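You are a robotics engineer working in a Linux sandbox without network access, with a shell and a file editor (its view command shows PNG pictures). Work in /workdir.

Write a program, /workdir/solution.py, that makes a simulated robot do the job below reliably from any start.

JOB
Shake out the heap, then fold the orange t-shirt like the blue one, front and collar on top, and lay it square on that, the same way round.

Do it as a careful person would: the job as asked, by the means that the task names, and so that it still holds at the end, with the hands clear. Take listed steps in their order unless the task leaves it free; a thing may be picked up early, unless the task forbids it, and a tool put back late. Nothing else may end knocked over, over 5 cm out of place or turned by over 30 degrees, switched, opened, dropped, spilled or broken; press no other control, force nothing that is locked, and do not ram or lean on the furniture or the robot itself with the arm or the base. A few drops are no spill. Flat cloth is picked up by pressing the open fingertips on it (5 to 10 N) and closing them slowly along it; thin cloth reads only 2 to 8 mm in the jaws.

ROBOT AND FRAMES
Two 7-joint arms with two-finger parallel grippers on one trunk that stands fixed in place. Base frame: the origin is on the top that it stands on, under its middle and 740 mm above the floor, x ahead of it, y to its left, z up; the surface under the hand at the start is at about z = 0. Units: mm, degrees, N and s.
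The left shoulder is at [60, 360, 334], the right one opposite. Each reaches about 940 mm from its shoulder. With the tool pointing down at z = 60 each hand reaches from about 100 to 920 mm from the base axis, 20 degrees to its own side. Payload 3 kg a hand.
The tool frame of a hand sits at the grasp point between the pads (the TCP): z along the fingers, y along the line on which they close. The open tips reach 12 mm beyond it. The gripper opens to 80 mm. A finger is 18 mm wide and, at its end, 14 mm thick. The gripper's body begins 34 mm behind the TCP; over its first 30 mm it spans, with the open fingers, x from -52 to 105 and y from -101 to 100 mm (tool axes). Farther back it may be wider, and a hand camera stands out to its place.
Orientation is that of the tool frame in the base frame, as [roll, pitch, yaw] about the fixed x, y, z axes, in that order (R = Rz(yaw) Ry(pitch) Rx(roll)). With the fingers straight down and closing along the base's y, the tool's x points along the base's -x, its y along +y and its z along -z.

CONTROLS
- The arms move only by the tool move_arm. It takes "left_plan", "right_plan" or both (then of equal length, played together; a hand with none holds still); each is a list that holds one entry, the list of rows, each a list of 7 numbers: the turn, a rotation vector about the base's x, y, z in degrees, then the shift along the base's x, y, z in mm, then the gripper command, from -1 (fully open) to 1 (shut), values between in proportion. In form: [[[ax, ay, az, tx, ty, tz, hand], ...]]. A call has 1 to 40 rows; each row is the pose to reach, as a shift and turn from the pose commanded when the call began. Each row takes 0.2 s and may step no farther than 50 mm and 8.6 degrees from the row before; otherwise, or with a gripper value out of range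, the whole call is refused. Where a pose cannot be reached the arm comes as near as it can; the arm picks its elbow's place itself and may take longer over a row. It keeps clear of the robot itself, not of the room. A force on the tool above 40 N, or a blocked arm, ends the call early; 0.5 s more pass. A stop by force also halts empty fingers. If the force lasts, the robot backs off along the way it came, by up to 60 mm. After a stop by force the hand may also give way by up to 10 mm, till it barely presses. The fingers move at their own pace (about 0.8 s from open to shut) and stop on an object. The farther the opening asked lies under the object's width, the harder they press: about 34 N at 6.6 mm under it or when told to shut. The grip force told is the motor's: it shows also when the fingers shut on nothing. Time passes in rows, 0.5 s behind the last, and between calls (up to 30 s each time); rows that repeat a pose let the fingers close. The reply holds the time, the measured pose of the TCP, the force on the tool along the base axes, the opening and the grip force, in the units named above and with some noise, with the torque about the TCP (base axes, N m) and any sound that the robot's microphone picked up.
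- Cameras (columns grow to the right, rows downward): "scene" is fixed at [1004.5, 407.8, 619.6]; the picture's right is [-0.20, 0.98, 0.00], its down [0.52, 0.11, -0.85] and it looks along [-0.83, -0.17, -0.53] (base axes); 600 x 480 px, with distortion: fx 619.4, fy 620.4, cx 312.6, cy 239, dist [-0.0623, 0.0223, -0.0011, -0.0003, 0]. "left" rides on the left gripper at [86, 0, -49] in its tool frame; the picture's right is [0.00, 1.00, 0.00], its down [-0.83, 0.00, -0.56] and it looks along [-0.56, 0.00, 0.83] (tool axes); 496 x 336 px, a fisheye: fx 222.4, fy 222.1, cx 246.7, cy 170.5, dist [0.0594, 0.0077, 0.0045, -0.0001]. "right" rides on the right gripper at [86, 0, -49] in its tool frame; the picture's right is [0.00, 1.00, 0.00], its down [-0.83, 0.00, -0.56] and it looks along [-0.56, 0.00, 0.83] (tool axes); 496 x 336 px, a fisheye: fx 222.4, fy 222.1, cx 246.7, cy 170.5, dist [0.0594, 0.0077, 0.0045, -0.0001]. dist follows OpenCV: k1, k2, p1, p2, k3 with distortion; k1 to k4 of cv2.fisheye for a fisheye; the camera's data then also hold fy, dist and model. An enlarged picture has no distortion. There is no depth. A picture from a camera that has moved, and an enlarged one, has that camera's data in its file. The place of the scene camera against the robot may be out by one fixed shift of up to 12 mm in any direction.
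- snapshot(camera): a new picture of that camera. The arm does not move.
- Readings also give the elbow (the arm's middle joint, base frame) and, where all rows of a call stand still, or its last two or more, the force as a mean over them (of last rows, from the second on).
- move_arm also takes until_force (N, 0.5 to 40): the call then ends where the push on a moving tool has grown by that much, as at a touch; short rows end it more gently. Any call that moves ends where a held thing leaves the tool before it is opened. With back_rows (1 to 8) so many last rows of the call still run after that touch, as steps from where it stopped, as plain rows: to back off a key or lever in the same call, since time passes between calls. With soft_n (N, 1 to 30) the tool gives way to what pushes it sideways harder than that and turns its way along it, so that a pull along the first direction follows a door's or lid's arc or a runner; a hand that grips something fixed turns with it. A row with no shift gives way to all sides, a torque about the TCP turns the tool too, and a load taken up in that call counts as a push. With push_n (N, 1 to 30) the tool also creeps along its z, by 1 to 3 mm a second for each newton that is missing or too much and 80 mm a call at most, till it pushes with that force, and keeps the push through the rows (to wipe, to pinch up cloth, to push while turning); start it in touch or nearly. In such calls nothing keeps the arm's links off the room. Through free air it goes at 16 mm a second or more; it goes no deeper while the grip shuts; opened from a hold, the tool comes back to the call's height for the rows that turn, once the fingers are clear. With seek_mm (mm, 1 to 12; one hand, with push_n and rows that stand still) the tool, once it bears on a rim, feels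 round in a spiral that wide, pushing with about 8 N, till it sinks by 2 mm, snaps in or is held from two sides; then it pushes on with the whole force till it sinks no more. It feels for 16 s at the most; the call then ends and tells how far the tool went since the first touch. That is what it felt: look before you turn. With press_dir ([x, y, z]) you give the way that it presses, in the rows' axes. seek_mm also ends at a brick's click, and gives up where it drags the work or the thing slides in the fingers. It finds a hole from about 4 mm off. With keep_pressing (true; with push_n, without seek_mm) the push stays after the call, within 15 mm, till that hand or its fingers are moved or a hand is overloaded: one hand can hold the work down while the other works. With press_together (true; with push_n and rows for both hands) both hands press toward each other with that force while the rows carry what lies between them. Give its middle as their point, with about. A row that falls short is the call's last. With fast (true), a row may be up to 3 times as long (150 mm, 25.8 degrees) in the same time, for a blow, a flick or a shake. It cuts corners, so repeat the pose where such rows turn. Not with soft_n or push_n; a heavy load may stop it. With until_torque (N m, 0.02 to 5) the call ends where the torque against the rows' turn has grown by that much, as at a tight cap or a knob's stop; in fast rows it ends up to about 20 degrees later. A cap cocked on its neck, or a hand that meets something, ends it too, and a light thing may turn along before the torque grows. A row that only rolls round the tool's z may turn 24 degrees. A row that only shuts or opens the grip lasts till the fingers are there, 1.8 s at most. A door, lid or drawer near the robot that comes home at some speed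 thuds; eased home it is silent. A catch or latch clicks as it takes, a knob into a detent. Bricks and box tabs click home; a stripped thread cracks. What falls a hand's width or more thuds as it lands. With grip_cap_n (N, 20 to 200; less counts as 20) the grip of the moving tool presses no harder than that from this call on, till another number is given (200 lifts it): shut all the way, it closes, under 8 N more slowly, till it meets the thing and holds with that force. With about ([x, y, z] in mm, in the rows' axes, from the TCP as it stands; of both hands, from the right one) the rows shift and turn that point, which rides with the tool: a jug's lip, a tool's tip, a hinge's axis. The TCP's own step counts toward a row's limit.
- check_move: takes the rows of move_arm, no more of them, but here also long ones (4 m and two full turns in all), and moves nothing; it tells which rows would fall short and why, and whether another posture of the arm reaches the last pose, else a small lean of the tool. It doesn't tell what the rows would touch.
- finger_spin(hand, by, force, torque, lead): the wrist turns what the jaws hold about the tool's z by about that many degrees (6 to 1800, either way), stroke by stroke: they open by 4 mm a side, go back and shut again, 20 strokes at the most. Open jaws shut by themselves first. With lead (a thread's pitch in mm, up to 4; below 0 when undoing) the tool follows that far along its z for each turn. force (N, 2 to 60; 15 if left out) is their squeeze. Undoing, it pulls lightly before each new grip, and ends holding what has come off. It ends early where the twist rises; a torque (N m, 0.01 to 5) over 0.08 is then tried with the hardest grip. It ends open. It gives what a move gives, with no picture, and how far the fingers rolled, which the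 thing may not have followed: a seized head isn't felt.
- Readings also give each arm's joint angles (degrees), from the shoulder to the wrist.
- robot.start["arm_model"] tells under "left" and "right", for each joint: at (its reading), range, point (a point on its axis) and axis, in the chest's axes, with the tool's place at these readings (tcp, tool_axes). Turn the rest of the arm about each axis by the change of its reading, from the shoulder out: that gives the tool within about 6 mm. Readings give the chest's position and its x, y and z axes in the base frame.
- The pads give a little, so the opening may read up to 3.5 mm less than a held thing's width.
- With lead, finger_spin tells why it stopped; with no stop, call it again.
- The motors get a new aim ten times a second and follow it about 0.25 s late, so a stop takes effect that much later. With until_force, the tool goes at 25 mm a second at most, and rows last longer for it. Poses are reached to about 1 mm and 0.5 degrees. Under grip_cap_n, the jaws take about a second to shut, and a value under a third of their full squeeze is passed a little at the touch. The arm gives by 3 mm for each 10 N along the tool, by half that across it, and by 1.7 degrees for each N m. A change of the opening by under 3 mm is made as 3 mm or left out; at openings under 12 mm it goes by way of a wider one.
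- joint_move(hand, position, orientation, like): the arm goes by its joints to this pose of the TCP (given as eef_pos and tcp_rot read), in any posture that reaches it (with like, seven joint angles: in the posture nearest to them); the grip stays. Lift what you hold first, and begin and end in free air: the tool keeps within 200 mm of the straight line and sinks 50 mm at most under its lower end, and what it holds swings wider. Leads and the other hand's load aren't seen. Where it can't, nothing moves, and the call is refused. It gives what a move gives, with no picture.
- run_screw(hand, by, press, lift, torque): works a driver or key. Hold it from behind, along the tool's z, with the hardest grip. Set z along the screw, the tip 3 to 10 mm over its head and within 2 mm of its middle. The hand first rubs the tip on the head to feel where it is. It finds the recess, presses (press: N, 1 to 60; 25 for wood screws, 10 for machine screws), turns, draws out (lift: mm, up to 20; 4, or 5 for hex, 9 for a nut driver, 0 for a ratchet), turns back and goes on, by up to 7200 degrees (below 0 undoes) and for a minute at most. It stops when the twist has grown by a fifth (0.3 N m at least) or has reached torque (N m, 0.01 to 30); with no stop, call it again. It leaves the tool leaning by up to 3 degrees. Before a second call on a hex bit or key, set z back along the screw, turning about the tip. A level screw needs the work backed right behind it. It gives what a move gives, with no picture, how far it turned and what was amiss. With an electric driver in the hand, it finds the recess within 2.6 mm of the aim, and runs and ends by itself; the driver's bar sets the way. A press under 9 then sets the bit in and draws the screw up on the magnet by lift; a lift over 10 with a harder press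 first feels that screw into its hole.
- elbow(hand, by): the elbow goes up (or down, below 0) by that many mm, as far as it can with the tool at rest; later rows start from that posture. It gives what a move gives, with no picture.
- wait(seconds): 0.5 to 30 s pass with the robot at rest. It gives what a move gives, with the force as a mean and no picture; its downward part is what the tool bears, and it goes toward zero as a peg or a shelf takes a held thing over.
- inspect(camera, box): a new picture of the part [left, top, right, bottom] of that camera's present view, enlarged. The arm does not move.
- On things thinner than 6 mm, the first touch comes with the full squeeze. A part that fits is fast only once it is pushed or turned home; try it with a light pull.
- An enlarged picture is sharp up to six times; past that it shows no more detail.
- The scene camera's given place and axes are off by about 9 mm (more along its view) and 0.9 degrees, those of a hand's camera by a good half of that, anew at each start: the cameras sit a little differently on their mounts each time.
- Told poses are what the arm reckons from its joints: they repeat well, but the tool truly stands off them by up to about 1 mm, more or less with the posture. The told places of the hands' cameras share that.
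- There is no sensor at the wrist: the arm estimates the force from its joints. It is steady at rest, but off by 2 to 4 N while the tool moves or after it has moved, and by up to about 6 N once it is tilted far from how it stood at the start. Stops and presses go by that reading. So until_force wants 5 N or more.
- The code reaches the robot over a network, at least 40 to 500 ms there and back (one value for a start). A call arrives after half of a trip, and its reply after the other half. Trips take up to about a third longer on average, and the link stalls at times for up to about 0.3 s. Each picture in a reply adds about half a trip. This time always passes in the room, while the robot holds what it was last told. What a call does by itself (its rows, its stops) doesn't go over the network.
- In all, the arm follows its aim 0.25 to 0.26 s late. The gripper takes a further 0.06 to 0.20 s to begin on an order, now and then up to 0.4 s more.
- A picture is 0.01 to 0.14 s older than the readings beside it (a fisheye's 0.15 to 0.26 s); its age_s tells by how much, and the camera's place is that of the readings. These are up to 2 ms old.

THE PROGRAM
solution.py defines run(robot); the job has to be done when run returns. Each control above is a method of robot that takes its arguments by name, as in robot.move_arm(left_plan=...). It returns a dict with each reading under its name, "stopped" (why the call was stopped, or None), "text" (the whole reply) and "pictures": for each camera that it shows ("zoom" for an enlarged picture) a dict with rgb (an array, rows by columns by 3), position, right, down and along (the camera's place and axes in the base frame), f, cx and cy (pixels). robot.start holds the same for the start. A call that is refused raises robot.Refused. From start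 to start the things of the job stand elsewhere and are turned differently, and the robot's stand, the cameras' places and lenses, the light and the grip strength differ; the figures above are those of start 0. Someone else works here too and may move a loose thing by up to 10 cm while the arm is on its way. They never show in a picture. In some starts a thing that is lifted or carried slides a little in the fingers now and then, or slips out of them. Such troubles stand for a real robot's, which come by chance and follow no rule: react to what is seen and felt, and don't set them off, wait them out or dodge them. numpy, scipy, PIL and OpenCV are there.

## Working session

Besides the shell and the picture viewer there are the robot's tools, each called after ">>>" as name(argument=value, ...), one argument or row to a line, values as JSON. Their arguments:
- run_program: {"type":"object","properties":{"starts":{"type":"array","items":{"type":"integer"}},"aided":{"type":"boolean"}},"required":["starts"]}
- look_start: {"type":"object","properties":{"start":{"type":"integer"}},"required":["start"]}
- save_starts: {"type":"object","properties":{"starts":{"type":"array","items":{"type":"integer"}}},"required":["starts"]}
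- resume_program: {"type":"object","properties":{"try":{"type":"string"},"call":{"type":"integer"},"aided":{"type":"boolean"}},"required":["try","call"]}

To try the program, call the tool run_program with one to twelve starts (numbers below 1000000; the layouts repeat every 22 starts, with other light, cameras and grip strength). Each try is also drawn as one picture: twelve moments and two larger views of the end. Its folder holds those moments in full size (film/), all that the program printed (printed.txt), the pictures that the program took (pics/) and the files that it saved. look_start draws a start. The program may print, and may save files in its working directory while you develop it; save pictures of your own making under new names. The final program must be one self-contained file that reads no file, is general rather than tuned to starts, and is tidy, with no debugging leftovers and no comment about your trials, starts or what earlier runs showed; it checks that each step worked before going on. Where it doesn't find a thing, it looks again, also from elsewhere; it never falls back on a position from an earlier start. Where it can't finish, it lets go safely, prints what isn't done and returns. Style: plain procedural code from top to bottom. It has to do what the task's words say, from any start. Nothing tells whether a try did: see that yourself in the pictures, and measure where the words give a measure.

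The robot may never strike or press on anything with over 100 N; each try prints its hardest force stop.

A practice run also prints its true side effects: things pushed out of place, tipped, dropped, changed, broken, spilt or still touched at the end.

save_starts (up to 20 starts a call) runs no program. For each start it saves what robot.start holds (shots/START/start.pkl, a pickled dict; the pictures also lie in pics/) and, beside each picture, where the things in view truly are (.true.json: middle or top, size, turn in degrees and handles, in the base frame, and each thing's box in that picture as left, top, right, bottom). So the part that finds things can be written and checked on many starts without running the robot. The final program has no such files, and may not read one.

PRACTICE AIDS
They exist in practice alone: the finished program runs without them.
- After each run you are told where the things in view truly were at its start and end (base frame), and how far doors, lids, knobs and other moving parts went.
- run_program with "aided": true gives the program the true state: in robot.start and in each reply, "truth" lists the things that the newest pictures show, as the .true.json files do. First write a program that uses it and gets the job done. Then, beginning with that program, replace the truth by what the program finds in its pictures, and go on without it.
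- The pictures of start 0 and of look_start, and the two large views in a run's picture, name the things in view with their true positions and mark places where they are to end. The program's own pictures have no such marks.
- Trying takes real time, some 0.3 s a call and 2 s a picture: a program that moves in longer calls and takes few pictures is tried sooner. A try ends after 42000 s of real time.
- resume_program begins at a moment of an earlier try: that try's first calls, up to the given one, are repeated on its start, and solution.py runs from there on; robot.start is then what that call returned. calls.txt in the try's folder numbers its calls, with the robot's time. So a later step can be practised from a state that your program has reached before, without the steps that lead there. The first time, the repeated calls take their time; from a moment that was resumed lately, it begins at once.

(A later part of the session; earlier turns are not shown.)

```bash
cd /workdir && wc -l dev/parts/*.py && cat dev/parts/1_head.py dev/parts/2_arms.py
```

```text
  130 dev/parts/1_head.py
  194 dev/parts/2_arms.py
  366 dev/parts/3_sight.py
  226 dev/parts/4_cloth.py
  232 dev/parts/5_spread.py
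  271 dev/parts/6_fold.py
 1419 total
"""Shakes out the orange t-shirt, folds it like the blue one and lays it square on that.

The shirt is passed from tip to tip till it hangs by its sleeves, then laid face down by its hem. Its
sleeves are folded across the back, it is lifted by the shoulders, so that its sides close behind it, and laid
onto the pile in an S, front and collar on top. Every step is chosen from a new picture, so a step that failed
is simply done again.

Places on the table are complex numbers, x + iy in mm. A frame is a pair (origin, direction).
A pose of a hand is [x, y, z, yaw, lean x, lean y, opening]: at yaw 0 the fingers close along y with
the camera on the robot's side, and the wrist leans by so many degrees toward x and y.
"""
import itertools

import cv2
import numpy as np
from scipy.optimize import least_squares
from scipy.spatial import ConvexHull
from scipy.spatial.transform import Rotation

HANDS = ("left", "right")
OTHER = {"left": "right", "right": "left"}
SIDE = {"left": 1, "right": -1}
SHOULDER = {"left": 60 + 360j, "right": 60 - 360j}
SHOULDER_Z, UPPER_ARM, FOREARM = 334, 327, 393
CAMERA = np.array([86.0, 0, -49])
PARK = {h: np.array([460, 570 * SIDE[h], 340, -50 * SIDE[h], 0, 0, 80.0]) for h in HANDS}
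# Balls (x, y, z, radius) that enclose a hand, in its tool frame, and the trunk, in the base frame.
HAND_BALLS = np.array([[0, y, -68, 36] for y in (-70, -35, 0, 35, 70)]
                      + [[0, 0, z, r] for z, r in ((-120, 50), (-165, 52), (-207, 58), (-245, 52))]
                      + [[86, 0, -52, 27], [0, 30, -15, 20], [0, -30, -15, 20]], float)
TRUNK_BALLS = np.array([[0, 0, z, 55 if z < 160 else 25] for z in range(30, 800, 55)], float)
# The lowest points of a shut hand, and the way in which they move as it opens.
UNDERSIDE = np.array([[0, -14, 12], [0, 14, 12], [100, 0, -34]] + [[x, y, -36] for x in (-25, 25) for y in (-90, -45, 45, 90)])
JAWS = np.sign(UNDERSIDE) * [0, 1, 0] * (UNDERSIDE[:, 2:] > 0)
# At this height of the tool its fingertips press on thin cloth but just miss the bare table.
PINCH_Z = 13.4

# Half outlines: the real part runs toward the collar, the imaginary part to the side.
TOP = [-13, -1 + 46j, -27 + 100j, -42 + 140j, -58 + 170j]
SLEEVE = [-100 + 218j, -170 + 185j, -168 + 146j]
HEM = [0, 143j, -70 + 143j]
FOLDED = [87, 94 + 43j, 64 + 84j, -84 + 77j, -95]
COLLAR = np.array([70 - 50j, 55 - 39j, 44 - 25j, 38, 44 + 25j, 55 + 39j, 70 + 50j])
# How far from the shirt's middle its chest and hem are folded and its fold is held, and how far below its top that fold lies.
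FOLD_LINE, HEM_LINE, GRIP_ASIDE, HALF = 85, 79, 69, 171
CHEST = np.arange(-50, -151, -10)
# How far the shirt hangs down from one tip, from two tips and from its hem.
TIP_DROP, TIPS_DROP, HEM_DROP = 420, 305, 362
# How far apart the hands hold two tips at most and the hem, and how far they like to draw back with the hem.
TIPS_SPAN, HEM_SPAN, HEM_ROOM = 355, 256, 400
# What it costs, in mm of that way, to lay the neck on the pile and to move the pile.
PILE_COST, SLIDE_COST = 50, 50
# How near to its place, in mm and degrees, is near enough for the pile.
PILE_SLACK, PILE_SKEW = 22, 16
GRIP_ANGLES = 90 + np.arange(-120, 121, 15)
ROLLS = np.array(list(itertools.product((2, 6, 10, 13, 16), repeat=2))).T
ROUNDS = 60
TILT = 24

CELL = 2.5
GRID = np.arange(-100, 950, CELL)[:, None] + 1j * np.arange(-850, 850, CELL)

now = {}
scene = {}


# ---------------------------------------------------------------- plane geometry

def unit(v):
    return v / (np.abs(v) + 1e-9)


def heading(degrees):
    return np.exp(1j * np.radians(degrees))


def pair_angle(v):
    """Direction of v in degrees, counted so that 90 (from the right hand to the left) is the middle."""
    return (np.angle(v, deg=True) + 90) % 360 - 90


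def over(x):
    return np.maximum(x, 0)


def place(frame, local):
    return frame[0] + frame[1] * local


def local(frame, p):
    return (p - frame[0]) / frame[1]


def in_space(p, z):
    return np.stack(np.broadcast_arrays(np.real(p), np.imag(p), z), -1)


def flat(xy):
    return xy[..., 0] + 1j * xy[..., 1]


def length(v):
    return np.linalg.norm(v, axis=-1, keepdims=True) + 1e-9


def mirrored(half):
    """The whole outline, from the end of one half round to the end of the other."""
    half = np.array(half, complex)
    return np.r_[half[half.imag > 0][::-1].conj(), half]


def convex_sides(corners):
    sides = ConvexHull(np.c_[corners.real, corners.imag]).equations
    return flat(sides), -sides[:, 2]


def outside(sides, p):
    """How far p lies outside a convex shape (below 0: inside)."""
    return ((np.asarray(p)[..., None] * sides[0].conj()).real - sides[1]).max(-1)


def off_pile(p):
    return outside(convex_sides(place(scene["pile"], mirrored(FOLDED))), p)


def height(p, slope=45):
    """Height of what cloth at p lies on; beside the pile it slopes down to the table."""
    return scene["pile_top"] * np.clip(1 - off_pile(p) / slope, 0, 1)


# ---------------------------------------------------------------- the arms

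def pose(p, z, yaw, lean=0, opening=0):
    return np.stack(np.broadcast_arrays(np.real(p), np.imag(p), z, yaw, np.real(lean), np.imag(lean), opening), -1) * 1.0


def lean_of(poses):
    return flat(poses[..., 4:])


def leaning(lean):
    return Rotation.from_rotvec(in_space(1j * lean, 0).reshape(-1, 3), degrees=True)


def tool_axes(poses):
    """The tool's x, y and z as rows."""
    yaw = heading(poses[..., 3])
    upright = np.stack([in_space(-yaw, 0), in_space(1j * yaw, 0), in_space(0 * yaw, -1)], -2)
    return upright @ leaning(lean_of(poses)).inv().as_matrix().reshape(upright.shape)


def turn_of(poses):
    return Rotation.from_matrix(tool_axes(poses).swapaxes(-1, -2))


def across(v, axis):
    v = v - (v * axis).sum(-1, keepdims=True) * axis
    return v / length(v)


def wrist(h, poses):
    """The wrist's middle and the flange, as seen from the shoulder."""
    slant = heading(abs(lean_of(poses)))
    up = in_space(unit(lean_of(poses)) * slant.imag, slant.real)
    flange = poses[..., :3] + 210 * up - in_space(SHOULDER[h], SHOULDER_Z)
    return flange - 88 * across(flange, up), flange


def elbow(middle):
    """Where the elbow stands over an arm whose wrist has this middle."""
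    reach = length(middle)
    along = (UPPER_ARM**2 + reach**2 - FOREARM**2) / (2 * reach)
    return middle / reach * along + across(np.eye(3)[2], middle / reach) * np.sqrt(over(UPPER_ARM**2 - along**2))


def leaned(h, poses):
    """The poses, leaning just enough to keep the wrist in easy reach and off the trunk, and the elbow off a wall behind.

    Near the table the jaws are not tilted any farther.
    """
    tried = np.repeat(poses[..., None, :], 28, -2)
    radial, yaw, free = flat(tried) - SHOULDER[h], heading(tried[..., 3]), 1.5 * over(tried[..., 2] - 20)
    near = np.hypot(abs(radial), tried[..., 2] + 210 - SHOULDER_Z) < 620
    lean = lean_of(tried) + np.arange(0, 56, 2) * np.where(near, unit(unit(radial) + 2), -unit(radial))
    asked, lean = lean_of(tried) / yaw, lean / yaw
    roll = np.clip(lean.real, np.minimum(asked.real, -12 - free), np.maximum(asked.real, 24 + free))
    lean = roll + 1j * np.clip(lean.imag, np.minimum(asked.imag, -free), np.maximum(asked.imag, free))
    tried[..., 4], tried[..., 5] = (lean * yaw).real, (lean * yaw).imag
    middle, flange = wrist(h, tried)
    strain = over(228 - length(middle)[..., 0]) + over(length(middle)[..., 0] - 690) + over(265 - abs(flat(flange)))
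    strain += over(-(flat(elbow(middle)) / unit(flat(middle))).real - 68) + over(190 - abs(flat(middle) + SHOULDER[h]))
    return np.take_along_axis(tried, strain.round().argmin(-1)[..., None, None], -2)[..., 0, :]


def arm_balls(h, poses):
    w = wrist(h, poses)[0]
    bend = elbow(w)
    links = [bend + (w - bend) * k for k in np.linspace(0, 1, 6)] + [bend * k for k in (0, 0.35, 0.7)]
    links += [0 * w - [0, 0, down] for down in (90, 180, 270)] + [w + in_space(-60j * SIDE[h] * unit(flat(w)), 0)]
    centres = np.concatenate([poses[..., None, :3] + HAND_BALLS[:, :3] @ tool_axes(poses),
                              np.stack(links, -2) + in_space(SHOULDER[h], SHOULDER_Z)], -2)
    return centres, np.r_[HAND_BALLS[:, 3], 84, 84, 80, 76, 70, 66, [70] * 3, 80, 80, 90, 78]


def clearance(a, b):
    apart = np.linalg.norm(a[0][..., :, None, :] - b[0][..., None, :, :], axis=-1)
    return (apart - a[1][:, None] - b[1]).min((-1, -2))


def shut_hands():
    return [h for h in HANDS if now[h][6] == 0]


def room(poses, others=None):
    """The least margin, in mm, of these poses to the arms' limits, the trunk, the pile and each other.

    Unless others tells where it is, a hand without poses is taken to hold still if shut, else to park.
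    """
    others = others or {**PARK, **{h: now[h] for h in shut_hands()}}
    poses = {h: leaned(h, p) for h, p in poses.items()}
    balls = {h: arm_balls(h, poses.get(h, others[h])) for h in HANDS}
    margins = [clearance(balls["left"], balls["right"])]
    for h, p in poses.items():
        middle, flange = wrist(h, p)
        reach = length(middle)[..., 0]
        twist = SIDE[h] * (np.angle(flat(flange), deg=True) - p[..., 3]) - 45
        margins += [2 * (reach - 214), 2 * (706 - reach), 3 * (155 - abs(twist)), abs(flat(middle) + SHOULDER[h]) - 170,
                    abs(flat(flange) + SHOULDER[h] - SHOULDER[OTHER[h]]) - 195,
                    clearance((balls[h][0], np.minimum(balls[h][1], 62)), (TRUNK_BALLS[:, :3], TRUNK_BALLS[:, 3])) - 8]
        if "pile" in scene:
            low = p[..., None, :3] + (UNDERSIDE + JAWS * p[..., None, 6:] / 2) @ tool_axes(p)
            margins.append(8 * (low[..., 2] - height(flat(low), 18) + 2).min(-1))
    return np.min(np.broadcast_arrays(*margins), 0)


def yaw_for(h, p, direction):
    """The yaw of this direction, counted from the middle of what the hand can turn to at p."""
    middle = np.angle(p - SHOULDER[h], deg=True) - 45 * SIDE[h]
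    return middle + np.angle(direction / heading(middle), deg=True)


def take_bearings(hands):
    """Takes the measured poses as those from which the next rows are counted."""
    for h in hands:
        side, _, fingers = Rotation.from_euler("xyz", now["reply"][h + "_tcp_rot"], degrees=True).as_matrix().T
        lean = -unit(flat(fingers)) * np.degrees(np.arctan2(abs(flat(fingers)), -fingers[2]))
        yaw = yaw_for(h, flat(now["reply"][h + "_eef_pos"] - 210 * fingers), -flat(leaning(-lean).apply(side)[0]))
        opening = min(now["reply"][h + "_opening"], 80)
        now[h] = np.r_[now["reply"][h + "_eef_pos"], yaw, lean.real, lean.imag, opening * (opening > 20)]


def rows_through(ways, speed):
    """Rows from the present poses through the waypoints, in steps of at most speed mm."""
    stops = {h: np.vstack([now[h], leaned(h, np.array(way, ndmin=2))]) for h, way in ways.items()}
    legs = np.array([np.diff(s, axis=0) for s in stops.values()])
    need = np.maximum(length(legs[..., :3]) / speed, length(legs[..., 3:6]) / (speed / 6))
    counts = np.ceil(need.max(0)[:, 0]).astype(int)
    rows = {}
    for h, s in stops.items():
        rows[h] = np.vstack([np.linspace(a, b, n + 1)[1:] for a, b, n in zip(s, s[1:], counts)])
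        rows[h][:, 6] = np.repeat(s[1:, 6], counts)
    return rows


def go(ways, speed=45, may_stop=False, anyway=False, **options):
    """Moves the hands through their waypoints; raises RuntimeError where that does not come off."""
    rows = rows_through(rows_through(ways, speed), speed * 1.08)
    if not anyway and room(rows, now).min() < min(-8, room({h: now[h] for h in rows}, now) - 2):
        raise RuntimeError("no room for the move")
    for first in range(0, len(next(iter(rows.values()))), 40):
        plans = {}
        for h in rows:
            part = rows[h][first:first + 40]
            turns = (turn_of(part) * turn_of(now[h]).inv()).as_rotvec(degrees=True)
            plans[h + "_plan"] = [np.c_[turns, part[:, :3] - now[h][:3], 1 - part[:, 6] / 40].tolist()]
        now["reply"] = reply = now["robot"].move_arm(**plans, **options, fast=speed > 45)
        now.update({h: rows[h][:first + 40][-1] for h in rows})
        if reply["stopped"] or any(length(now[h][:3] - reply[h + "_eef_pos"]) > 12 for h in rows):
            take_bearings(rows)
            if not may_stop:
                raise RuntimeError(reply["stopped"] or "a hand fell short")


def arc(h, start, goal):
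    """Waypoints that lead round the arm's own shoulder, well above the table."""
    way = np.linspace(start, goal, 4 + int(length((goal - start)[:4])[0] / 60))
    ends = flat(way[[0, -1]]) - SHOULDER[h]
    p = SHOULDER[h] + np.linspace(*abs(ends), len(way)) * np.exp(1j * np.linspace(*np.angle(ends), len(way)))
    return np.vstack([pose(p, np.maximum(way[:, 2], 150), way[:, 3], lean_of(way), goal[6])[1:-1], goal])


def swing(h, goal):
    """Takes an empty hand to this pose by its joints, with the elbow straight above the arm."""
    w, flange = wrist(h, goal)
    reach, bearing = length(w)[0], np.angle(flat(flange), deg=True)
    raised = np.degrees(np.arcsin(w[2] / reach) + np.arccos((UPPER_ARM**2 + reach**2 - FOREARM**2) / (2 * UPPER_ARM * reach)))
    bend = 206.7 - np.degrees(np.arccos((UPPER_ARM**2 + FOREARM**2 - reach**2) / (2 * UPPER_ARM * FOREARM)))
    joints = np.array([-SIDE[h] * bearing, 75.4 - raised, 0, bend, 0, 104.6 + raised - bend, SIDE[h] * (goal[3] - bearing)])
    try:
        now["reply"] = now["robot"].joint_move(hand=h, position=goal[:3].tolist(), like=joints.tolist(),
                                               orientation=turn_of(goal).as_euler("xyz", degrees=True).tolist())
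    except now["robot"].Refused:
        return go({h: arc(h, now[h], goal)}, 100)
    take_bearings([h])
    if length(now[h][:3] - goal[:3]) > 12:
        raise RuntimeError(now["reply"]["stopped"] or "a hand fell short")


def travel(goals):
    """Takes the empty hands to these poses, in an order that keeps them apart. An empty hand with none parks."""
    def merit(order):
        places, least = dict(now), 25
        for h, goal in order:
            least = min(least, room({h: arc(h, places[h], goal)}, places).min())
            places[h] = goal
        return least - 3 * len(order)

    moves = [(h, leaned(h, goals.get(h, PARK[h]))) for h in HANDS if h not in shut_hands()]
    moves = sorted(((h, goal) for h, goal in moves if length((goal - now[h])[:6]) > 8), key=lambda m: m[0] in goals)
    orders = [moves, moves[::-1]]
    orders += [[(h, PARK[h]) for h, _ in order[-count:]] + order for order in orders for count in (1, 2)]
    for h, goal in max(orders, key=merit):
        swing(h, goal)
```

```bash
cd /workdir && cat dev/parts/3_sight.py dev/parts/4_cloth.py
```

```text
# ---------------------------------------------------------------- seeing

def camera_axes(picture):
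    return np.array([picture["right"], picture["down"], picture["along"]], float).T


def corrected(picture):
    """The picture with its camera's place and axes put right."""
    error, axes = scene["camera_error"][HANDS.index(picture["hand"])], camera_axes(picture)
    right, down, along = (axes @ Rotation.from_rotvec(error[3:], degrees=True).as_matrix()).T
    return {**picture, "position": picture["position"] + axes @ error[:3], "right": right, "down": down, "along": along}


def from_above(picture, z, grid=GRID):
    """The logarithm of a hand camera's colours at the grid's places; nan where it does not see them."""
    x, y, depth = np.moveaxis((in_space(grid, z) - picture["position"]) @ camera_axes(picture), -1, 0)
    angle = np.arctan2(np.hypot(x, y), depth)
    spread = angle * np.polyval([*picture["dist"][3::-1], 1], angle**2) / (np.hypot(x, y) + 1e-9)
    u, v = picture["cx"] + picture["f"] * x * spread, picture["cy"] + picture["fy"] * y * spread
    rgb = cv2.GaussianBlur(picture["rgb"].astype("f4"), (0, 0), 0.6)
    colours = np.log(cv2.remap(rgb, u.astype("f4"), v.astype("f4"), cv2.INTER_LINEAR) + 4)
    clear_of_fingers = v < picture["cy"] + 58 + picture["shut"] * np.clip(1.3 * (abs(u - picture["cx"]) - 45), 0, 55)
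    colours[~(clear_of_fingers & (v > 1) & (u > 1) & (u < rgb.shape[1] - 2) & (angle < 1.02))] = np.nan
    return colours


def warmth(colours):
    return colours[..., 0] - colours[..., 2]


def redness(colours):
    return colours[..., 0] - 1.5 * colours[..., 1] + 0.5 * colours[..., 2]


def pale(colours):
    warm = cv2.GaussianBlur(warmth(colours), (0, 0), 0.7)
    return cleaned((warm < 0.55) & (warm > -0.05) & ~grown(warm < -0.2, 8), 4)


def disc(mm):
    return cv2.getStructuringElement(cv2.MORPH_ELLIPSE, (2 * round(mm / CELL) + 1,) * 2)


def grown(mask, mm):
    return cv2.dilate(mask.astype("u1"), disc(mm)) > 0


def cleaned(mask, mm):
    return cv2.morphologyEx(mask.astype("u1"), cv2.MORPH_OPEN, disc(mm)) > 0


def value_at(image, p):
    cell = (np.asarray(p) - GRID[0, 0]) / CELL
    return image[np.clip(np.rint(cell.real).astype(int), 0, GRID.shape[0] - 1),
                 np.clip(np.rint(cell.imag).astype(int), 0, GRID.shape[1] - 1)]


def area(mask):
    return mask.sum() * CELL**2


def blobs(mask):
    """The mask's separate parts with their holes filled, the largest first."""
    contours = cv2.findContours(mask.astype("u1"), cv2.RETR_EXTERNAL, cv2.CHAIN_APPROX_NONE)[0]
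    return [cv2.drawContours(np.zeros(mask.shape, "u1"), [c], 0, 1, -1) > 0
            for c in sorted(contours, key=cv2.contourArea, reverse=True)[:4]]


def even_outline(corners, smooth=1):
    """Points about 6 mm apart along a closed polygon, with their outward normals."""
    corners = np.r_[corners, corners[0]]
    way = np.r_[0, np.cumsum(abs(np.diff(corners)))]
    points = np.interp(np.linspace(0, way[-1], max(int(way[-1] / 6), 8), endpoint=False), way, corners)
    normals = unit(np.roll(points, -smooth) - np.roll(points, smooth)) / 1j
    return points, normals * np.sign((points.conj() * normals).real.sum())


def outline(mask):
    contour = max(cv2.findContours(mask.astype("u1"), cv2.RETR_EXTERNAL, cv2.CHAIN_APPROX_NONE)[0], key=len)
    points, normals = even_outline(GRID[contour[:, 0, 1], contour[:, 0, 0]], 2)
    return points + normals * CELL / 2, normals


def pattern(half):
    """The points and normals of a symmetric piece of outline that is open at its near end."""
    corners = mirrored(half)
    points, normals = even_outline(corners)
    return part_of((points, normals), (abs(points.real - corners[-1].real) > 1) | (abs(points.imag) > corners[-1].imag))


def part_of(edge, chosen):
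    return edge[0][chosen], edge[1][chosen]


def misfit(edge, model, frame):
    """Distances between seen points (rows) and model points (columns); large where they face apart."""
    facing = (edge[1][:, None] / (model[1] * frame[1])).real
    return abs(edge[0][:, None] - place(frame, model[0])) + 100 * over(0.85 - facing)


def refine(edge, model, frame):
    """Slides and turns the frame till the model lies on the nearest parts of the seen edge."""
    origin, direction = frame
    for reach in (16, 12, 9, 7, 5, 5):
        distances = misfit(edge, model, (origin, direction))
        nearest, weight = distances.argmin(1), np.exp(-(distances.min(1) / reach) ** 2 / 4)
        points, normals = place((origin, direction), model[0][nearest]), model[1][nearest] * direction
        pivot = np.average(points, weights=weight + 1e-9)
        slopes = np.c_[normals.real, normals.imag, (1j * (points - pivot) / normals).real / 100] * weight[:, None]
        gaps = ((edge[0] - points) / normals).real * weight
        x, y, turn = np.linalg.solve(slopes.T @ slopes + 0.3 * np.eye(3), slopes.T @ gaps)
        origin = pivot + x + 1j * y + (origin - pivot) * np.exp(1j * turn / 100)
        direction = direction * np.exp(1j * turn / 100)
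    return origin, direction


def fits(edge, model, directions, count):
    """Frames in which the model lies on much of the seen edge, found by voting."""
    found, middle = [], edge[0].mean()
    for direction in directions:
        i, j = np.nonzero((edge[1][:, None] / (model[1] * direction)).real > 0.96)
        cells = (edge[0][i] - model[0][j] * direction - middle) / 6 + 100 + 100j
        votes = np.histogram2d(cells.real, cells.imag, 200, [[0, 200]] * 2)[0]
        votes = cv2.GaussianBlur(votes, (0, 0), 1)
        x, y = np.unravel_index(votes.argmax(), votes.shape)
        found.append((votes.max(), middle + 6 * (x - 99.5 + 1j * (y - 99.5)), direction))
    peaks = []
    for _, origin, direction in sorted(found, key=lambda f: -f[0]):
        if all(abs(origin - o) + 200 * abs(direction - d) > 60 for o, d in peaks):
            peaks.append((origin, direction))
    return [refine(edge, model, frame) for frame in peaks[:count]]


def matched(edge, model, frame, tolerance=8):
    """For each model point, how well (0 to 1) the seen edge runs through it."""
    return np.exp(-(over(misfit(edge, model, frame).min(0) - 3) / tolerance) ** 2)


def grain_matches(pictures):
    """Pairs of rays (two picture numbers, two directions in their cameras) that meet the same wood grain."""
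    grains = []
    for picture in pictures:
        colours = from_above(picture, 0)
        wood = (warmth(colours) > 0.35) & (redness(colours) < 0.27)
        grey = np.nan_to_num(colours.mean(-1), nan=4)
        grain = cv2.GaussianBlur(grey, (0, 0), 0.5) - cv2.GaussianBlur(grey, (0, 0), 4)
        grain /= np.sqrt(cv2.GaussianBlur(grain**2, (0, 0), 8) + 1e-4)
        wood &= (abs(GRID.real - 380) < 430) & (abs(GRID.imag) < 680)
        grains.append((np.clip(128 + 45 * grain, 0, 255).astype("u1"), ~grown(~wood, 28)))
    pairs = []
    for i, j in zip(*np.triu_indices(len(pictures), 1)):
        both = (grains[i][1] & grains[j][1]).astype("u1")
        spots = cv2.goodFeaturesToTrack(grains[i][0], 150, 0.01, 12, mask=both, blockSize=15)
        for u, v in [] if spots is None else spots[:, 0].astype(int):
            window, patch = grains[j][0][v - 21:v + 22, u - 21:u + 22], grains[i][0][v - 13:v + 14, u - 13:u + 14]
            score = cv2.matchTemplate(window, patch, cv2.TM_CCOEFF_NORMED)
            a, b = np.unravel_index(score.argmax(), score.shape)
            if score[a, b] < 0.55 or min(a, b) < 1 or max(a, b) > 15:
                continue
            peak = score[a - 1:a + 2, b - 1:b + 2]
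            da, db = np.gradient(peak)
            mixed = (da[1, 2] - da[1, 0]) / 2
            bend = [[np.diff(peak[:, 1], 2)[0], mixed], [mixed, np.diff(peak[1], 2)[0]]]
            if np.linalg.eigvalsh(bend).max() < -0.015:
                shift = CELL * flat([a - 8, b - 8] - np.linalg.solve(bend, [da[1, 1], db[1, 1]]))
                rays = [(in_space(p, 0) - pictures[k]["position"]) @ camera_axes(pictures[k])
                        for k, p in ((i, GRID[v, u]), (j, GRID[v, u] + shift))]
                pairs.append([i, j, *rays[0], *rays[1]])
    return np.array(pairs).reshape(-1, 8)


def calibrate(pictures):
    """Finds how the hand cameras sit on their mounts, so that all pictures agree on the table's grain."""
    def disagreement(error, pairs, scale):
        scene["camera_error"] = error.reshape(2, 6)
        views = [corrected(p) for p in pictures]
        places, axes = np.array([v["position"] for v in views]), np.array([camera_axes(v) for v in views])
        hits = []
        for k, ray in ((pairs[:, 0].astype(int), pairs[:, 2:5]), (pairs[:, 1].astype(int), pairs[:, 5:])):
            ray = np.einsum("nij,nj->ni", axes[k], ray)
            hits.append(places[k, :2] - ray[:, :2] * places[k, 2:] / ray[:, 2:])
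        return np.r_[(hits[0] - hits[1]).ravel() / scale, error / np.tile([4, 4, 6, 0.5, 0.5, 0.5], 2)]

    scene["camera_error"] = np.zeros((2, 6))
    for scale in (3, 1):
        pairs = grain_matches([corrected(p) for p in pictures])
        best = least_squares(disagreement, scene["camera_error"].ravel(), loss="cauchy", args=(pairs, scale))
        scene["camera_error"] = best.x.reshape(2, 6)


def median_seen(views):
    """The median over the views that see a place; 0 where none does."""
    views = np.sort(views, 0)
    count = np.isfinite(views).sum(0, keepdims=True)
    middle = [np.take_along_axis(views, k, 0)[0] for k in (over(count - 1) // 2, count // 2)]
    return np.nan_to_num(np.mean(middle, 0))


def find_pile(pictures):
    """Finds the blue shirt, its height from the pictures' parallax and its collar from outline and seam."""
    model, guess = even_outline(mirrored(FOLDED)), 30
    views = [from_above(p, guess) for p in pictures]
    best = (0.6, None)
    for blob in blobs(cleaned(median_seen([warmth(v) for v in views]) < -0.1, 10)):
        edge = outline(blob)
        for frame in fits(edge, model, heading(np.arange(0, 360, 5)), 1):
            best = max(best, (matched(edge, model, frame).mean(), blob), key=lambda b: b[0])
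    if best[1] is None:
        return False
    near = grown(best[1], 25)
    whole = [k for k, v in enumerate(views) if np.isfinite(v[near]).all()
             and 0.85 < area(near & (warmth(v) < -0.1)) / area(best[1]) < 1.2]
    if not whole:
        return False
    slopes, places = [[0, 0, 0.05]], [0.05 * guess]
    for k in whole:
        middle, eye = GRID[near & (warmth(views[k]) < -0.1)].mean(), np.array(pictures[k]["position"])
        lean = (flat(eye) - middle) / (eye[2] - guess)
        slopes += [[1, 0, -lean.real], [0, 1, -lean.imag]]
        places += [(middle - lean * guess).real, (middle - lean * guess).imag]
    x, y, z = np.linalg.lstsq(slopes, places, rcond=None)[0]
    scene["pile_top"] = z + 13
    colours = median_seen([from_above(pictures[k], z + 8) for k in whole])
    edge = outline(blobs(cleaned(near & (warmth(colours) < -0.1), 10))[0])
    grey = cv2.GaussianBlur(colours.mean(-1), (0, 0), 1)

    def likeness(frame):
        seam = value_at(grey, place(frame, COLLAR - 14)) - value_at(grey, place(frame, COLLAR))
        return matched(edge, model, frame, 4).mean() + 3 * np.median(seam)

    first = fits(edge, model, heading(np.arange(0, 360, 5)), 1)[0]
    scene["pile"] = max((refine(edge, model, (x + 1j * y, first[1] * 1j**k)) for k in range(4)), key=likeness)
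    return True


def find_table(pictures):
    """Finds the table's four edges. One that does not show clearly is put just beyond what stands on it."""
    slopes = []
    for colours in (from_above(p, 0) for p in pictures):
        tints = cv2.GaussianBlur(np.dstack([warmth(colours), 2 * redness(colours), colours.mean(-1) / 2]), (0, 0), 1.3)
        slopes.append(np.gradient(tints, CELL, axis=(0, 1)))
    slope = flat(np.moveaxis(median_seen(slopes), 0, -1))
    strength = length(abs(slope))[..., 0]
    steep = strength > 0.002
    weight = np.minimum(strength[steep] / 0.006, 1) * CELL**2 / 12
    slope, points = slope[steep] / strength[steep][:, None], GRID[steep]
    standing = np.r_[list(SHOULDER.values()), place(scene["pile"], mirrored(FOLDED))]

    def edge_toward(normal):
        nearest = (standing / normal).real.max()
        beyond = (points / normal).real - nearest
        square_on = ((slope / normal).real ** 2).sum(1) ** 2
        lengths = np.bincount((beyond[beyond > 0] / 4).astype(int), (weight * square_on)[beyond > 0], 400)
        lengths = np.convolve(lengths, np.ones(3), "same") - np.convolve(lengths, np.ones(21) / 7, "same")
        return lengths.max(), nearest + (4 * lengths.argmax() + 2 if lengths.max() > 280 else 45)

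    def sides(angle):
        return np.array([edge_toward(heading(angle) * 1j**k) for k in range(4)])

    angle = max(np.arange(0, 90, 1.5), key=lambda a: sides(a)[:, 0].sum())
    angle = max(angle + np.arange(-1, 1.1, 0.5), key=lambda a: sides(a)[:, 0].sum())
    scene["table"] = heading(angle) * 1j ** np.arange(4), sides(angle)[:, 1]


def follow_pile(pictures):
    """Keeps the pile's place up to date from as much of its edge as shows."""
    points, normals = [], []
    for picture in pictures:
        colours = from_above(picture, scene["pile_top"] - 5)
        blue = cleaned((warmth(colours) < -0.1) & (abs(GRID - scene["pile"][0]) < 260), 5)
        blue &= outside(scene["table"], GRID) < 20
        for blob in blobs(blue):
            p, n = outline(blob)
            beside = value_at(colours, p + 9 * n)
            free = (redness(beside) < scene["wood"] + 0.1) & (warmth(beside) > 0.5) & (area(blob) > 1500)
            points, normals = np.r_[points, p[free]], np.r_[normals, n[free]]
    if len(points) > 40:
        edge, model = (points, normals), even_outline(mirrored(FOLDED))
        frames = fits(edge, model, scene["pile"][1] * heading(np.arange(-40, 41, 5)), 1)
        frames.append(refine(edge, model, scene["pile"]))
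        shares = [matched(edge, model, frame, 4).mean() for frame in frames]
        if max(shares) > 0.45:
            scene["pile"] = frames[int(shares[1] > shares[0] - 0.1)]


def find_shirt(colours):
    """What a view from above shows of the orange shirt, or None."""
    on_table = (outside(scene["table"], GRID) < -3) & (abs(GRID) > 70)
    for h in HANDS:
        on_table &= abs(GRID - SHOULDER[h]) > 105
    red, warm = (cv2.GaussianBlur(tint(colours), (0, 0), 0.7) for tint in (redness, warmth))
    wood = on_table & (warm > 0.5) & (red < 0.27)
    if area(wood) < 5000:
        return None
    scene["wood"] = np.median(red[wood])
    orange = cleaned(on_table & (red > scene["wood"] + 0.125) & (warm > red + 0.33), 2.5)
    parts = blobs(orange)
    if not parts or area(parts[0]) < 4000:
        return None
    near = grown(parts[0], 40)
    daisy = pale(colours) & near & (outside(convex_sides(GRID[orange & near]), GRID) < 0)
    mask = blobs(orange | grown(daisy, 4))[0]
    return {"mask": mask, "edge": outline(mask), "print": GRID[daisy & mask], "middle": GRID[mask].mean(),
            "blue beside": area(on_table & near & (warm < -0.1) & ~grown(mask, 26)), "whole": np.isfinite(red[grown(mask, 10)]).all()}


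def eye(p, z, yaw, tilt=22):
    """The pose that puts a hand's camera at this place, looking nearly straight down."""
    poses = pose(p, z, yaw, tilt * heading(yaw), 80)
    poses[..., :3] -= CAMERA @ tool_axes(poses)
    return poses


def snap(hands):
    now["robot"].wait(seconds=0.5)
    return [{**now["robot"].snapshot(camera=h)["pictures"][h], "hand": h, "shut": h in shut_hands()} for h in hands]


def survey(turn=0):
    """Looks over the whole table from six places; gives the middle of the orange shirt, or None."""
    pictures = []
    for p, z, yaw, tilt in ((400 + 200j, 620, 0, 22), (430 + 400j, 500, -80, 22), (520 + 230j, 520, -165, 30)):
        travel({h: eye(p.real + 1j * SIDE[h] * (p.imag + 2 * turn), z, SIDE[h] * (yaw + turn), tilt) for h in HANDS})
        pictures += snap(HANDS)
    calibrate(pictures)
    pictures = [corrected(p) for p in pictures]
    if not find_pile(pictures):
        return None
    find_table(pictures)
    shirt = find_shirt(median_seen([from_above(p, 4) for p in pictures]))
    return shirt and shirt["middle"]


def view_of(p, z=520):
    """Looks down on p with an empty hand; gives its picture."""
    choices = []
    for h in HANDS:
        if h not in shut_hands():
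            poses = eye(p, z, -90 * SIDE[h] + np.arange(-120, 121, 15))
            effort = abs(poses[:, 3] - now[h][3]) + abs(p - SHOULDER[h]) - 30 * np.minimum(room({h: poses}), 25)
            effort += 40 * abs(lean_of(leaned(h, poses)) - lean_of(poses))
            choices.append((effort.min(), h, poses[effort.argmin()]))
    _, h, goal = min(choices, key=lambda c: c[0])
    travel({h: goal})
    return corrected(snap([h])[0])


def glance(p, z=520):
    """What a look down on p shows of the shirt, or None."""
    picture = view_of(p, z)
    follow_pile([picture])
    shirt = find_shirt(from_above(picture, height(p) + 18 if scene["lay"][0] == "folded" else height(GRID) + 4))
    if shirt:
        scene["shirt"] = shirt["middle"]
    return shirt


def look():
    """Looks at the shirt where it is thought to lie, and again till all of it is in view."""
    for z in (540, 580, 620):
        shirt = glance(scene["shirt"], z)
        if shirt and shirt["whole"]:
            break
    return shirt


# ---------------------------------------------------------------- handling cloth

def holding(hands, middle, z, angle, span=0, rolls=None):
    """Poses of shut hands that stand span apart along angle, with their cameras outward.

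    The wrists roll apart by rolls; without them, those of hands that are close together do as far as they easily can.
    """
    poses = {}
    for k, h in enumerate(hands):
        outward = SIDE[h] * heading(angle)
        p = middle + outward * span / 2
        roll = (len(hands) == 2) * (np.asarray(span) < 200) * np.clip((abs(p - SHOULDER[h]) + z - 390) / 8, 0, 10)
        lean = outward * (roll if rolls is None else rolls[k])
        poses[h] = pose(p, np.maximum(z, height(p, 5) + 22), angle - 90 - 90 * SIDE[h], lean)
    return poses


def descent(h, grip, opening, inward, levels):
    """Poses so far above a pinch, with the jaws so far open and the finger on the inward side over the grip."""
    grip, inward, opening = grip[..., None, :], np.asarray(inward)[..., None], np.atleast_1d(opening)
    p = flat(grip) - inward * opening / 2
    lean = lean_of(leaned(h, pose(p[..., :1], PINCH_Z, grip[..., 3], lean_of(grip))))
    slant = lean / heading(grip[..., 3])
    z = PINCH_Z + 0.13 * abs(slant.real) + np.radians(abs(slant.imag)) * (opening / 2 + 14)
    return pose(p, z + scene["pile_top"] * (off_pile(p[..., :1]) < -5) + levels, grip[..., 3], lean, opening)


def pinch_room(grips, opening, inward=0):
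    return room({h: descent(h, grip, opening, inward, [135, 60, 0]) for h, grip in grips.items()}).min(-1)


def holds(h, least=0.7):
    return h in shut_hands() and least < now["reply"][h + "_opening"]


def check_hold(hands):
    for h in hands:
        if not holds(h):
            raise RuntimeError(f"the {h} hand holds no cloth")


def pinch(grips, opening, inward=0, least=1.7, force=12):
    """Presses the open fingertips on the cloth and shuts them slowly; the one on the inward side stands still."""
    above = {h: descent(h, grip, opening, inward, [135, 42]) for h, grip in grips.items()}
    middle = np.mean([flat(p) for p in [*grips.values(), *(now[h] for h in shut_hands())]])
    aside = {h: unit(flat(grip) - middle) * over(150 - abs(flat(grip) - middle)) for h, grip in grips.items()}
    if pinch_room(grips, opening, inward) < -8:
        raise RuntimeError("no room for the pinch")
    travel({h: way[0] + pose(aside[h], 0, 0) for h, way in above.items()})
    go(above, 100)
    gaps = np.r_[np.linspace(opening, 12, 5), 0, 0]
    for h, grip in grips.items():
        on_pile = above[h][1, 2] > 80
        levels, deeper = [25, 20, 15, 10, 6, 4, 2] + [0, -2, -4] * int(on_pile), 0
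        way = descent(h, grip, opening, inward, levels)
        for _ in range(3):
            go({h: way}, may_stop=True, anyway=True, until_force=9 if on_pile else force)
            level = levels[-1] - 2 + over(now["reply"][h + "_eef_pos"][2] - way[-1, 2] - 0.2) - deeper
            go({h: descent(h, grip, gaps, inward, level + (gaps == 0))}, may_stop=True, anyway=True)
            if holds(h, least) or level > 16:
                break
            deeper += -1 if now["reply"]["stopped"] else 0.6
            go({h: pose(flat(now[h]), now[h][2] + np.array([4, 4, 4]), grip[3], lean_of(now[h]), opening)}, anyway=True)
    check_hold(grips)


def let_go(hands, toward, opening, stroke=0, climb=0):
    """Opens with one finger standing still, strokes the cloth's edge flat and rises."""
    shifts = toward * (opening * np.array([0.25] + [0.5] * 6) + stroke * np.array([0, 0, 0, 0.5, 1, 1, 1]))
    rises = np.array([0, 0, 0, climb / 2, climb, 50, 110])
    gaps = opening * np.array([0.5] + [1] * 6)
    keep = [0, 1, 2, 3, 4, 5, 6] if stroke > 20 else [0, 1, 2, 4, 5, 6] if stroke else [0, 1, 2, 5, 6]
    go({h: pose(flat(now[h]) + shifts, now[h][2] + rises, now[h][3], lean_of(now[h]), gaps)[keep] for h in hands}, anyway=True)


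def rise(h):
    """Lifts an open hand off the cloth, away from the other hand and the trunk."""
    aside = np.r_[0, 70 * heading(np.arange(0, 360, 45))]
    ways = pose(flat(now[h]) + np.outer(aside, [0, 1]), now[h][2] + np.array([45, 120]), now[h][3], lean_of(now[h]), 34)
    go({h: ways[np.argmax(np.minimum(room({h: ways[:, 1]}, now), 70) - abs(aside) / 10)]}, 70, anyway=True)


def set_down(hands):
    """Lowers what these hands hold, opens them and lifts them clear."""
    ways = {}
    for h in hands:
        low = min(now[h][2], height(flat(now[h])) + 45)
        lean = unit(lean_of(now[h])) * min(abs(lean_of(now[h])), 12) * (abs(flat(now["left"] - now["right"])) < 200)
        ways[h] = pose(flat(now[h]), low, now[h][3], lean, np.array([0, 34, 34, 34]))
    if ways:
        if room(rows_through(ways, 45), now).min() < 0:
            travel({})
        go(ways, anyway=True)
    for h in ways:
        rise(h)


def lift(goals, speed):
    """Peels the held shirt off what it lies on and takes it to these poses. It must not drag over the pile."""
    start, end = (np.mean([flat(poses[h]) for h in goals]) for poses in (now, goals))
    along, choices = scene["shirt"] - start, []
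    for peel in (1.2, 0.8, 0.4, 0) if off_pile(start + along * np.arange(3)).min() < -10 else (0.4, 0):
        middle = start + peel * along * np.array([0.2, 0.75, 1, 0.5, 0]) + (end - start) * np.array([0, 0, 0, 0.5, 1])
        for share in np.array([[0, 0.1, 0.4, 0.7, 1], [0.2, 0.7, 1, 1, 1]]):
            ways = {}
            for h, goal in goals.items():
                first, last = flat(now[h]) - start + 1e-6, flat(goal) - end + 1e-6
                ways[h] = now[h] + np.outer(share, goal - now[h])
                z = now[h][2] + (goal[2] - now[h][2]) * np.array([0.15, 0.5, 1, 1, 1])
                ways[h][:, :3] = in_space(middle + first * (last / first) ** share, z)
            choices.append((min(room(rows_through(ways, speed), now)[1:].min(), -2), ways))
    go(max(choices, key=lambda c: c[0])[1], speed)
    check_hold(goals)


def push_pile(goal):
    """Slides the pile toward this frame by one push of open fingers, low against a side. False if it is there already.

    The hand leans back, so that only its fingertips touch.
    """
    pile, loaded, choices = scene["pile"], scene["lay"][0] == "folded", []
    miss, askew = local(pile, goal[0]), np.angle(goal[1] / pile[1], deg=True)
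    if abs(miss) <= PILE_SLACK and abs(askew) <= PILE_SKEW:
        return False
    share, z = np.r_[0, 0, 0, np.linspace(0, 1, 4)], np.array([140, 40, 20, 20, 20, 20, 20])
    for ahead, h, (facing, lean, cost) in itertools.product(1j ** np.arange(4), HANDS, ((1, 22, 0), (1, 34, 5), (-1, 14, 10 + 30 * loaded))):
        wanted = miss / ahead / np.ceil(abs(miss) / 210 + 0.01)
        far = max(wanted.real, min(4 * (abs(askew) - 10), 80), 25)
        step = ahead * (far + 1j * np.clip((miss / ahead).imag, -far / 5, far / 5))
        middle, turn = place(pile, share * step), share * np.clip(askew, -far / 5, far / 5)
        back = -ahead * pile[1] * heading(turn)
        yaw = yaw_for(h, pile[0] + 120 * back[0], facing * back[0]) + turn
        way = pose(middle + back * (103 + 9 * abs(ahead.real) + np.array([35, 25, 25, 0, 0, 0, 0])), z, yaw, lean * back, 80)
        spare = min(room({h: way + pose(0, 45, 0)}).min(), 25)
        cost += awkward(h, flat(way) + 6 * lean_of(way)).max() / 3 + abs(pile[0] - SHOULDER[h]) / 100
        cost += (0.5 + 3 * loaded) * abs(lean_of(leaned(h, way) - way))[1:].max()
        cost += (0.6 + 120 / far) * (abs(miss - step) - abs(miss)) + 2 * over(outside(scene["table"], middle[-1]) + 85)
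        choices.append((spare - 5 * over(-spare) - cost, spare, h, way, (middle[-1], pile[1] * heading(turn[-1])), back[-1]))
    _, spare, h, way, after, back = max(choices, key=lambda c: c[0] + now["dice"].uniform(0, 15 * scene["hitches"]))
    if spare < -8:
        raise RuntimeError("no room to push the pile")
    travel({h: way[0]})
    scene.setdefault("home", pile)
    go({h: way[1]}, anyway=True)
    go({h: way[2:]}, 12, may_stop=True, anyway=True)
    scene["pile"], stopped = (after[0] + flat(now[h] - way[-1]), after[1]), now["reply"]["stopped"]
    go({h: now[h] + pose(back * np.array([25, 45]), np.array([0, 120]), 0)}, anyway=True)
    if loaded:
        scene["shirt"] = scene["pile"][0]
    else:
        follow_pile([view_of(scene["pile"][0])])
    if stopped:
        raise RuntimeError(stopped)
    return True


def recover(keep_hold):
    """After a hitch: opens the hands and lifts them clear. One that holds the shirt up may keep it."""
    now["reply"] = now["robot"].wait(seconds=0.5)
    take_bearings(HANDS)
    keeper = [h for h in HANDS if keep_hold and holds(h) and now[h][2] > 120][:1]
    holders = [] if keeper else list(filter(holds, HANDS))
    for h in HANDS:
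        try:
            if h in keeper:
                scene["shirt"] = flat(now[h])
            elif h not in holders and (now[h][6] == 0 or now[h][2] < 120):
                go({h: pose(flat(now[h]), now[h][2] + np.zeros(3), now[h][3], lean_of(now[h]), 34)}, anyway=True)
                rise(h)
            if h == HANDS[-1]:
                set_down(holders)
        except (RuntimeError, now["robot"].Refused) as hitch:
            print("while letting go:", hitch)


# ---------------------------------------------------------------- choosing places

def awkward(h, p):
    """How hard it is for this hand to work at p."""
    reach = abs(p - SHOULDER[h])
    cramped = over(310 - reach) + 2 * over(280 - reach) + 3 * over(260 - abs(p - SHOULDER[OTHER[h]]))
    return cramped + over(reach - 680) + over(170 - np.real(p))


def pair_cost(frame, spot):
    """How hard it is to work with the left hand at this spot of the frame and the right one opposite."""
    askew = abs(np.angle(frame[1], deg=True))
    return awkward("left", place(frame, spot)) + awkward("right", place(frame, np.conj(spot))) + askew / 4


def crowding(frame, half, mind_pile=True):
    """The cost of a cloth of this half outline reaching onto the pile, against the arms or over the table's edge."""
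    free = [-outside(scene["table"], GRID) - 5] + [abs(GRID - s) - 105 for s in SHOULDER.values()]
    free += [off_pile(GRID) - 15] * mind_pile
    rim = even_outline(mirrored(half))[0]
    points = place((frame[0][:, None], frame[1][:, None]), np.r_[rim[::4], (rim[::12] + rim.mean()) / 2, rim.mean()])
    depth = over(-value_at(np.min(free, 0), points)).max(1)
    return 5 * depth + depth**2 / 4


def spots(xs, ys, angles, lengths=0):
    """Every combination of a place, a direction and a length."""
    return [a.ravel() for a in np.meshgrid(xs[:, None] + 1j * ys, heading(angles), lengths)]


def best_lay(hands, frame, laid, cost, drop, span=0, halt=999):
    """The cheapest candidate for a lay that leaves the arms room: its index and the way of the hands.

    frame is where the shirt's free end comes to lie, pointing away from the hands, laid is how far they have room
    to draw back and drop how high they begin.
    """
    for k in np.argsort(cost)[:1600].reshape(-1, 40):
        away, far = frame[1][k, None], laid[k, None]
        back = np.minimum(far, [-20, -65, 25, -20, 5, 110, halt, 999])
        z = (drop + 0 * laid)[k, None] - back + [95, 95, 95, 50, 0, 0, 0, 0]
        z[:, -1] = 30 if halt < 999 else 45
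        spans = span - over(span - HEM_SPAN) * np.array([0, 0, 0, 0, 0, 0.7, 1, 1])
        angle = pair_angle(away * (1j if len(hands) == 2 else -SIDE[hands[0]]))
        ways = holding(hands, frame[0][k, None] - away * back, z, angle, spans)
        spare = (room(ways, PARK) + [0, 10, 10, 0, 0, 0, 0, 0]).min(-1)
        if spare.max() > 6:
            best = np.argmin(cost[k] + over(20 - spare) + 1e4 * (spare <= 6))
            return k[best], {h: way[best] for h, way in ways.items()}
    raise RuntimeError("no room to lay the shirt")
```

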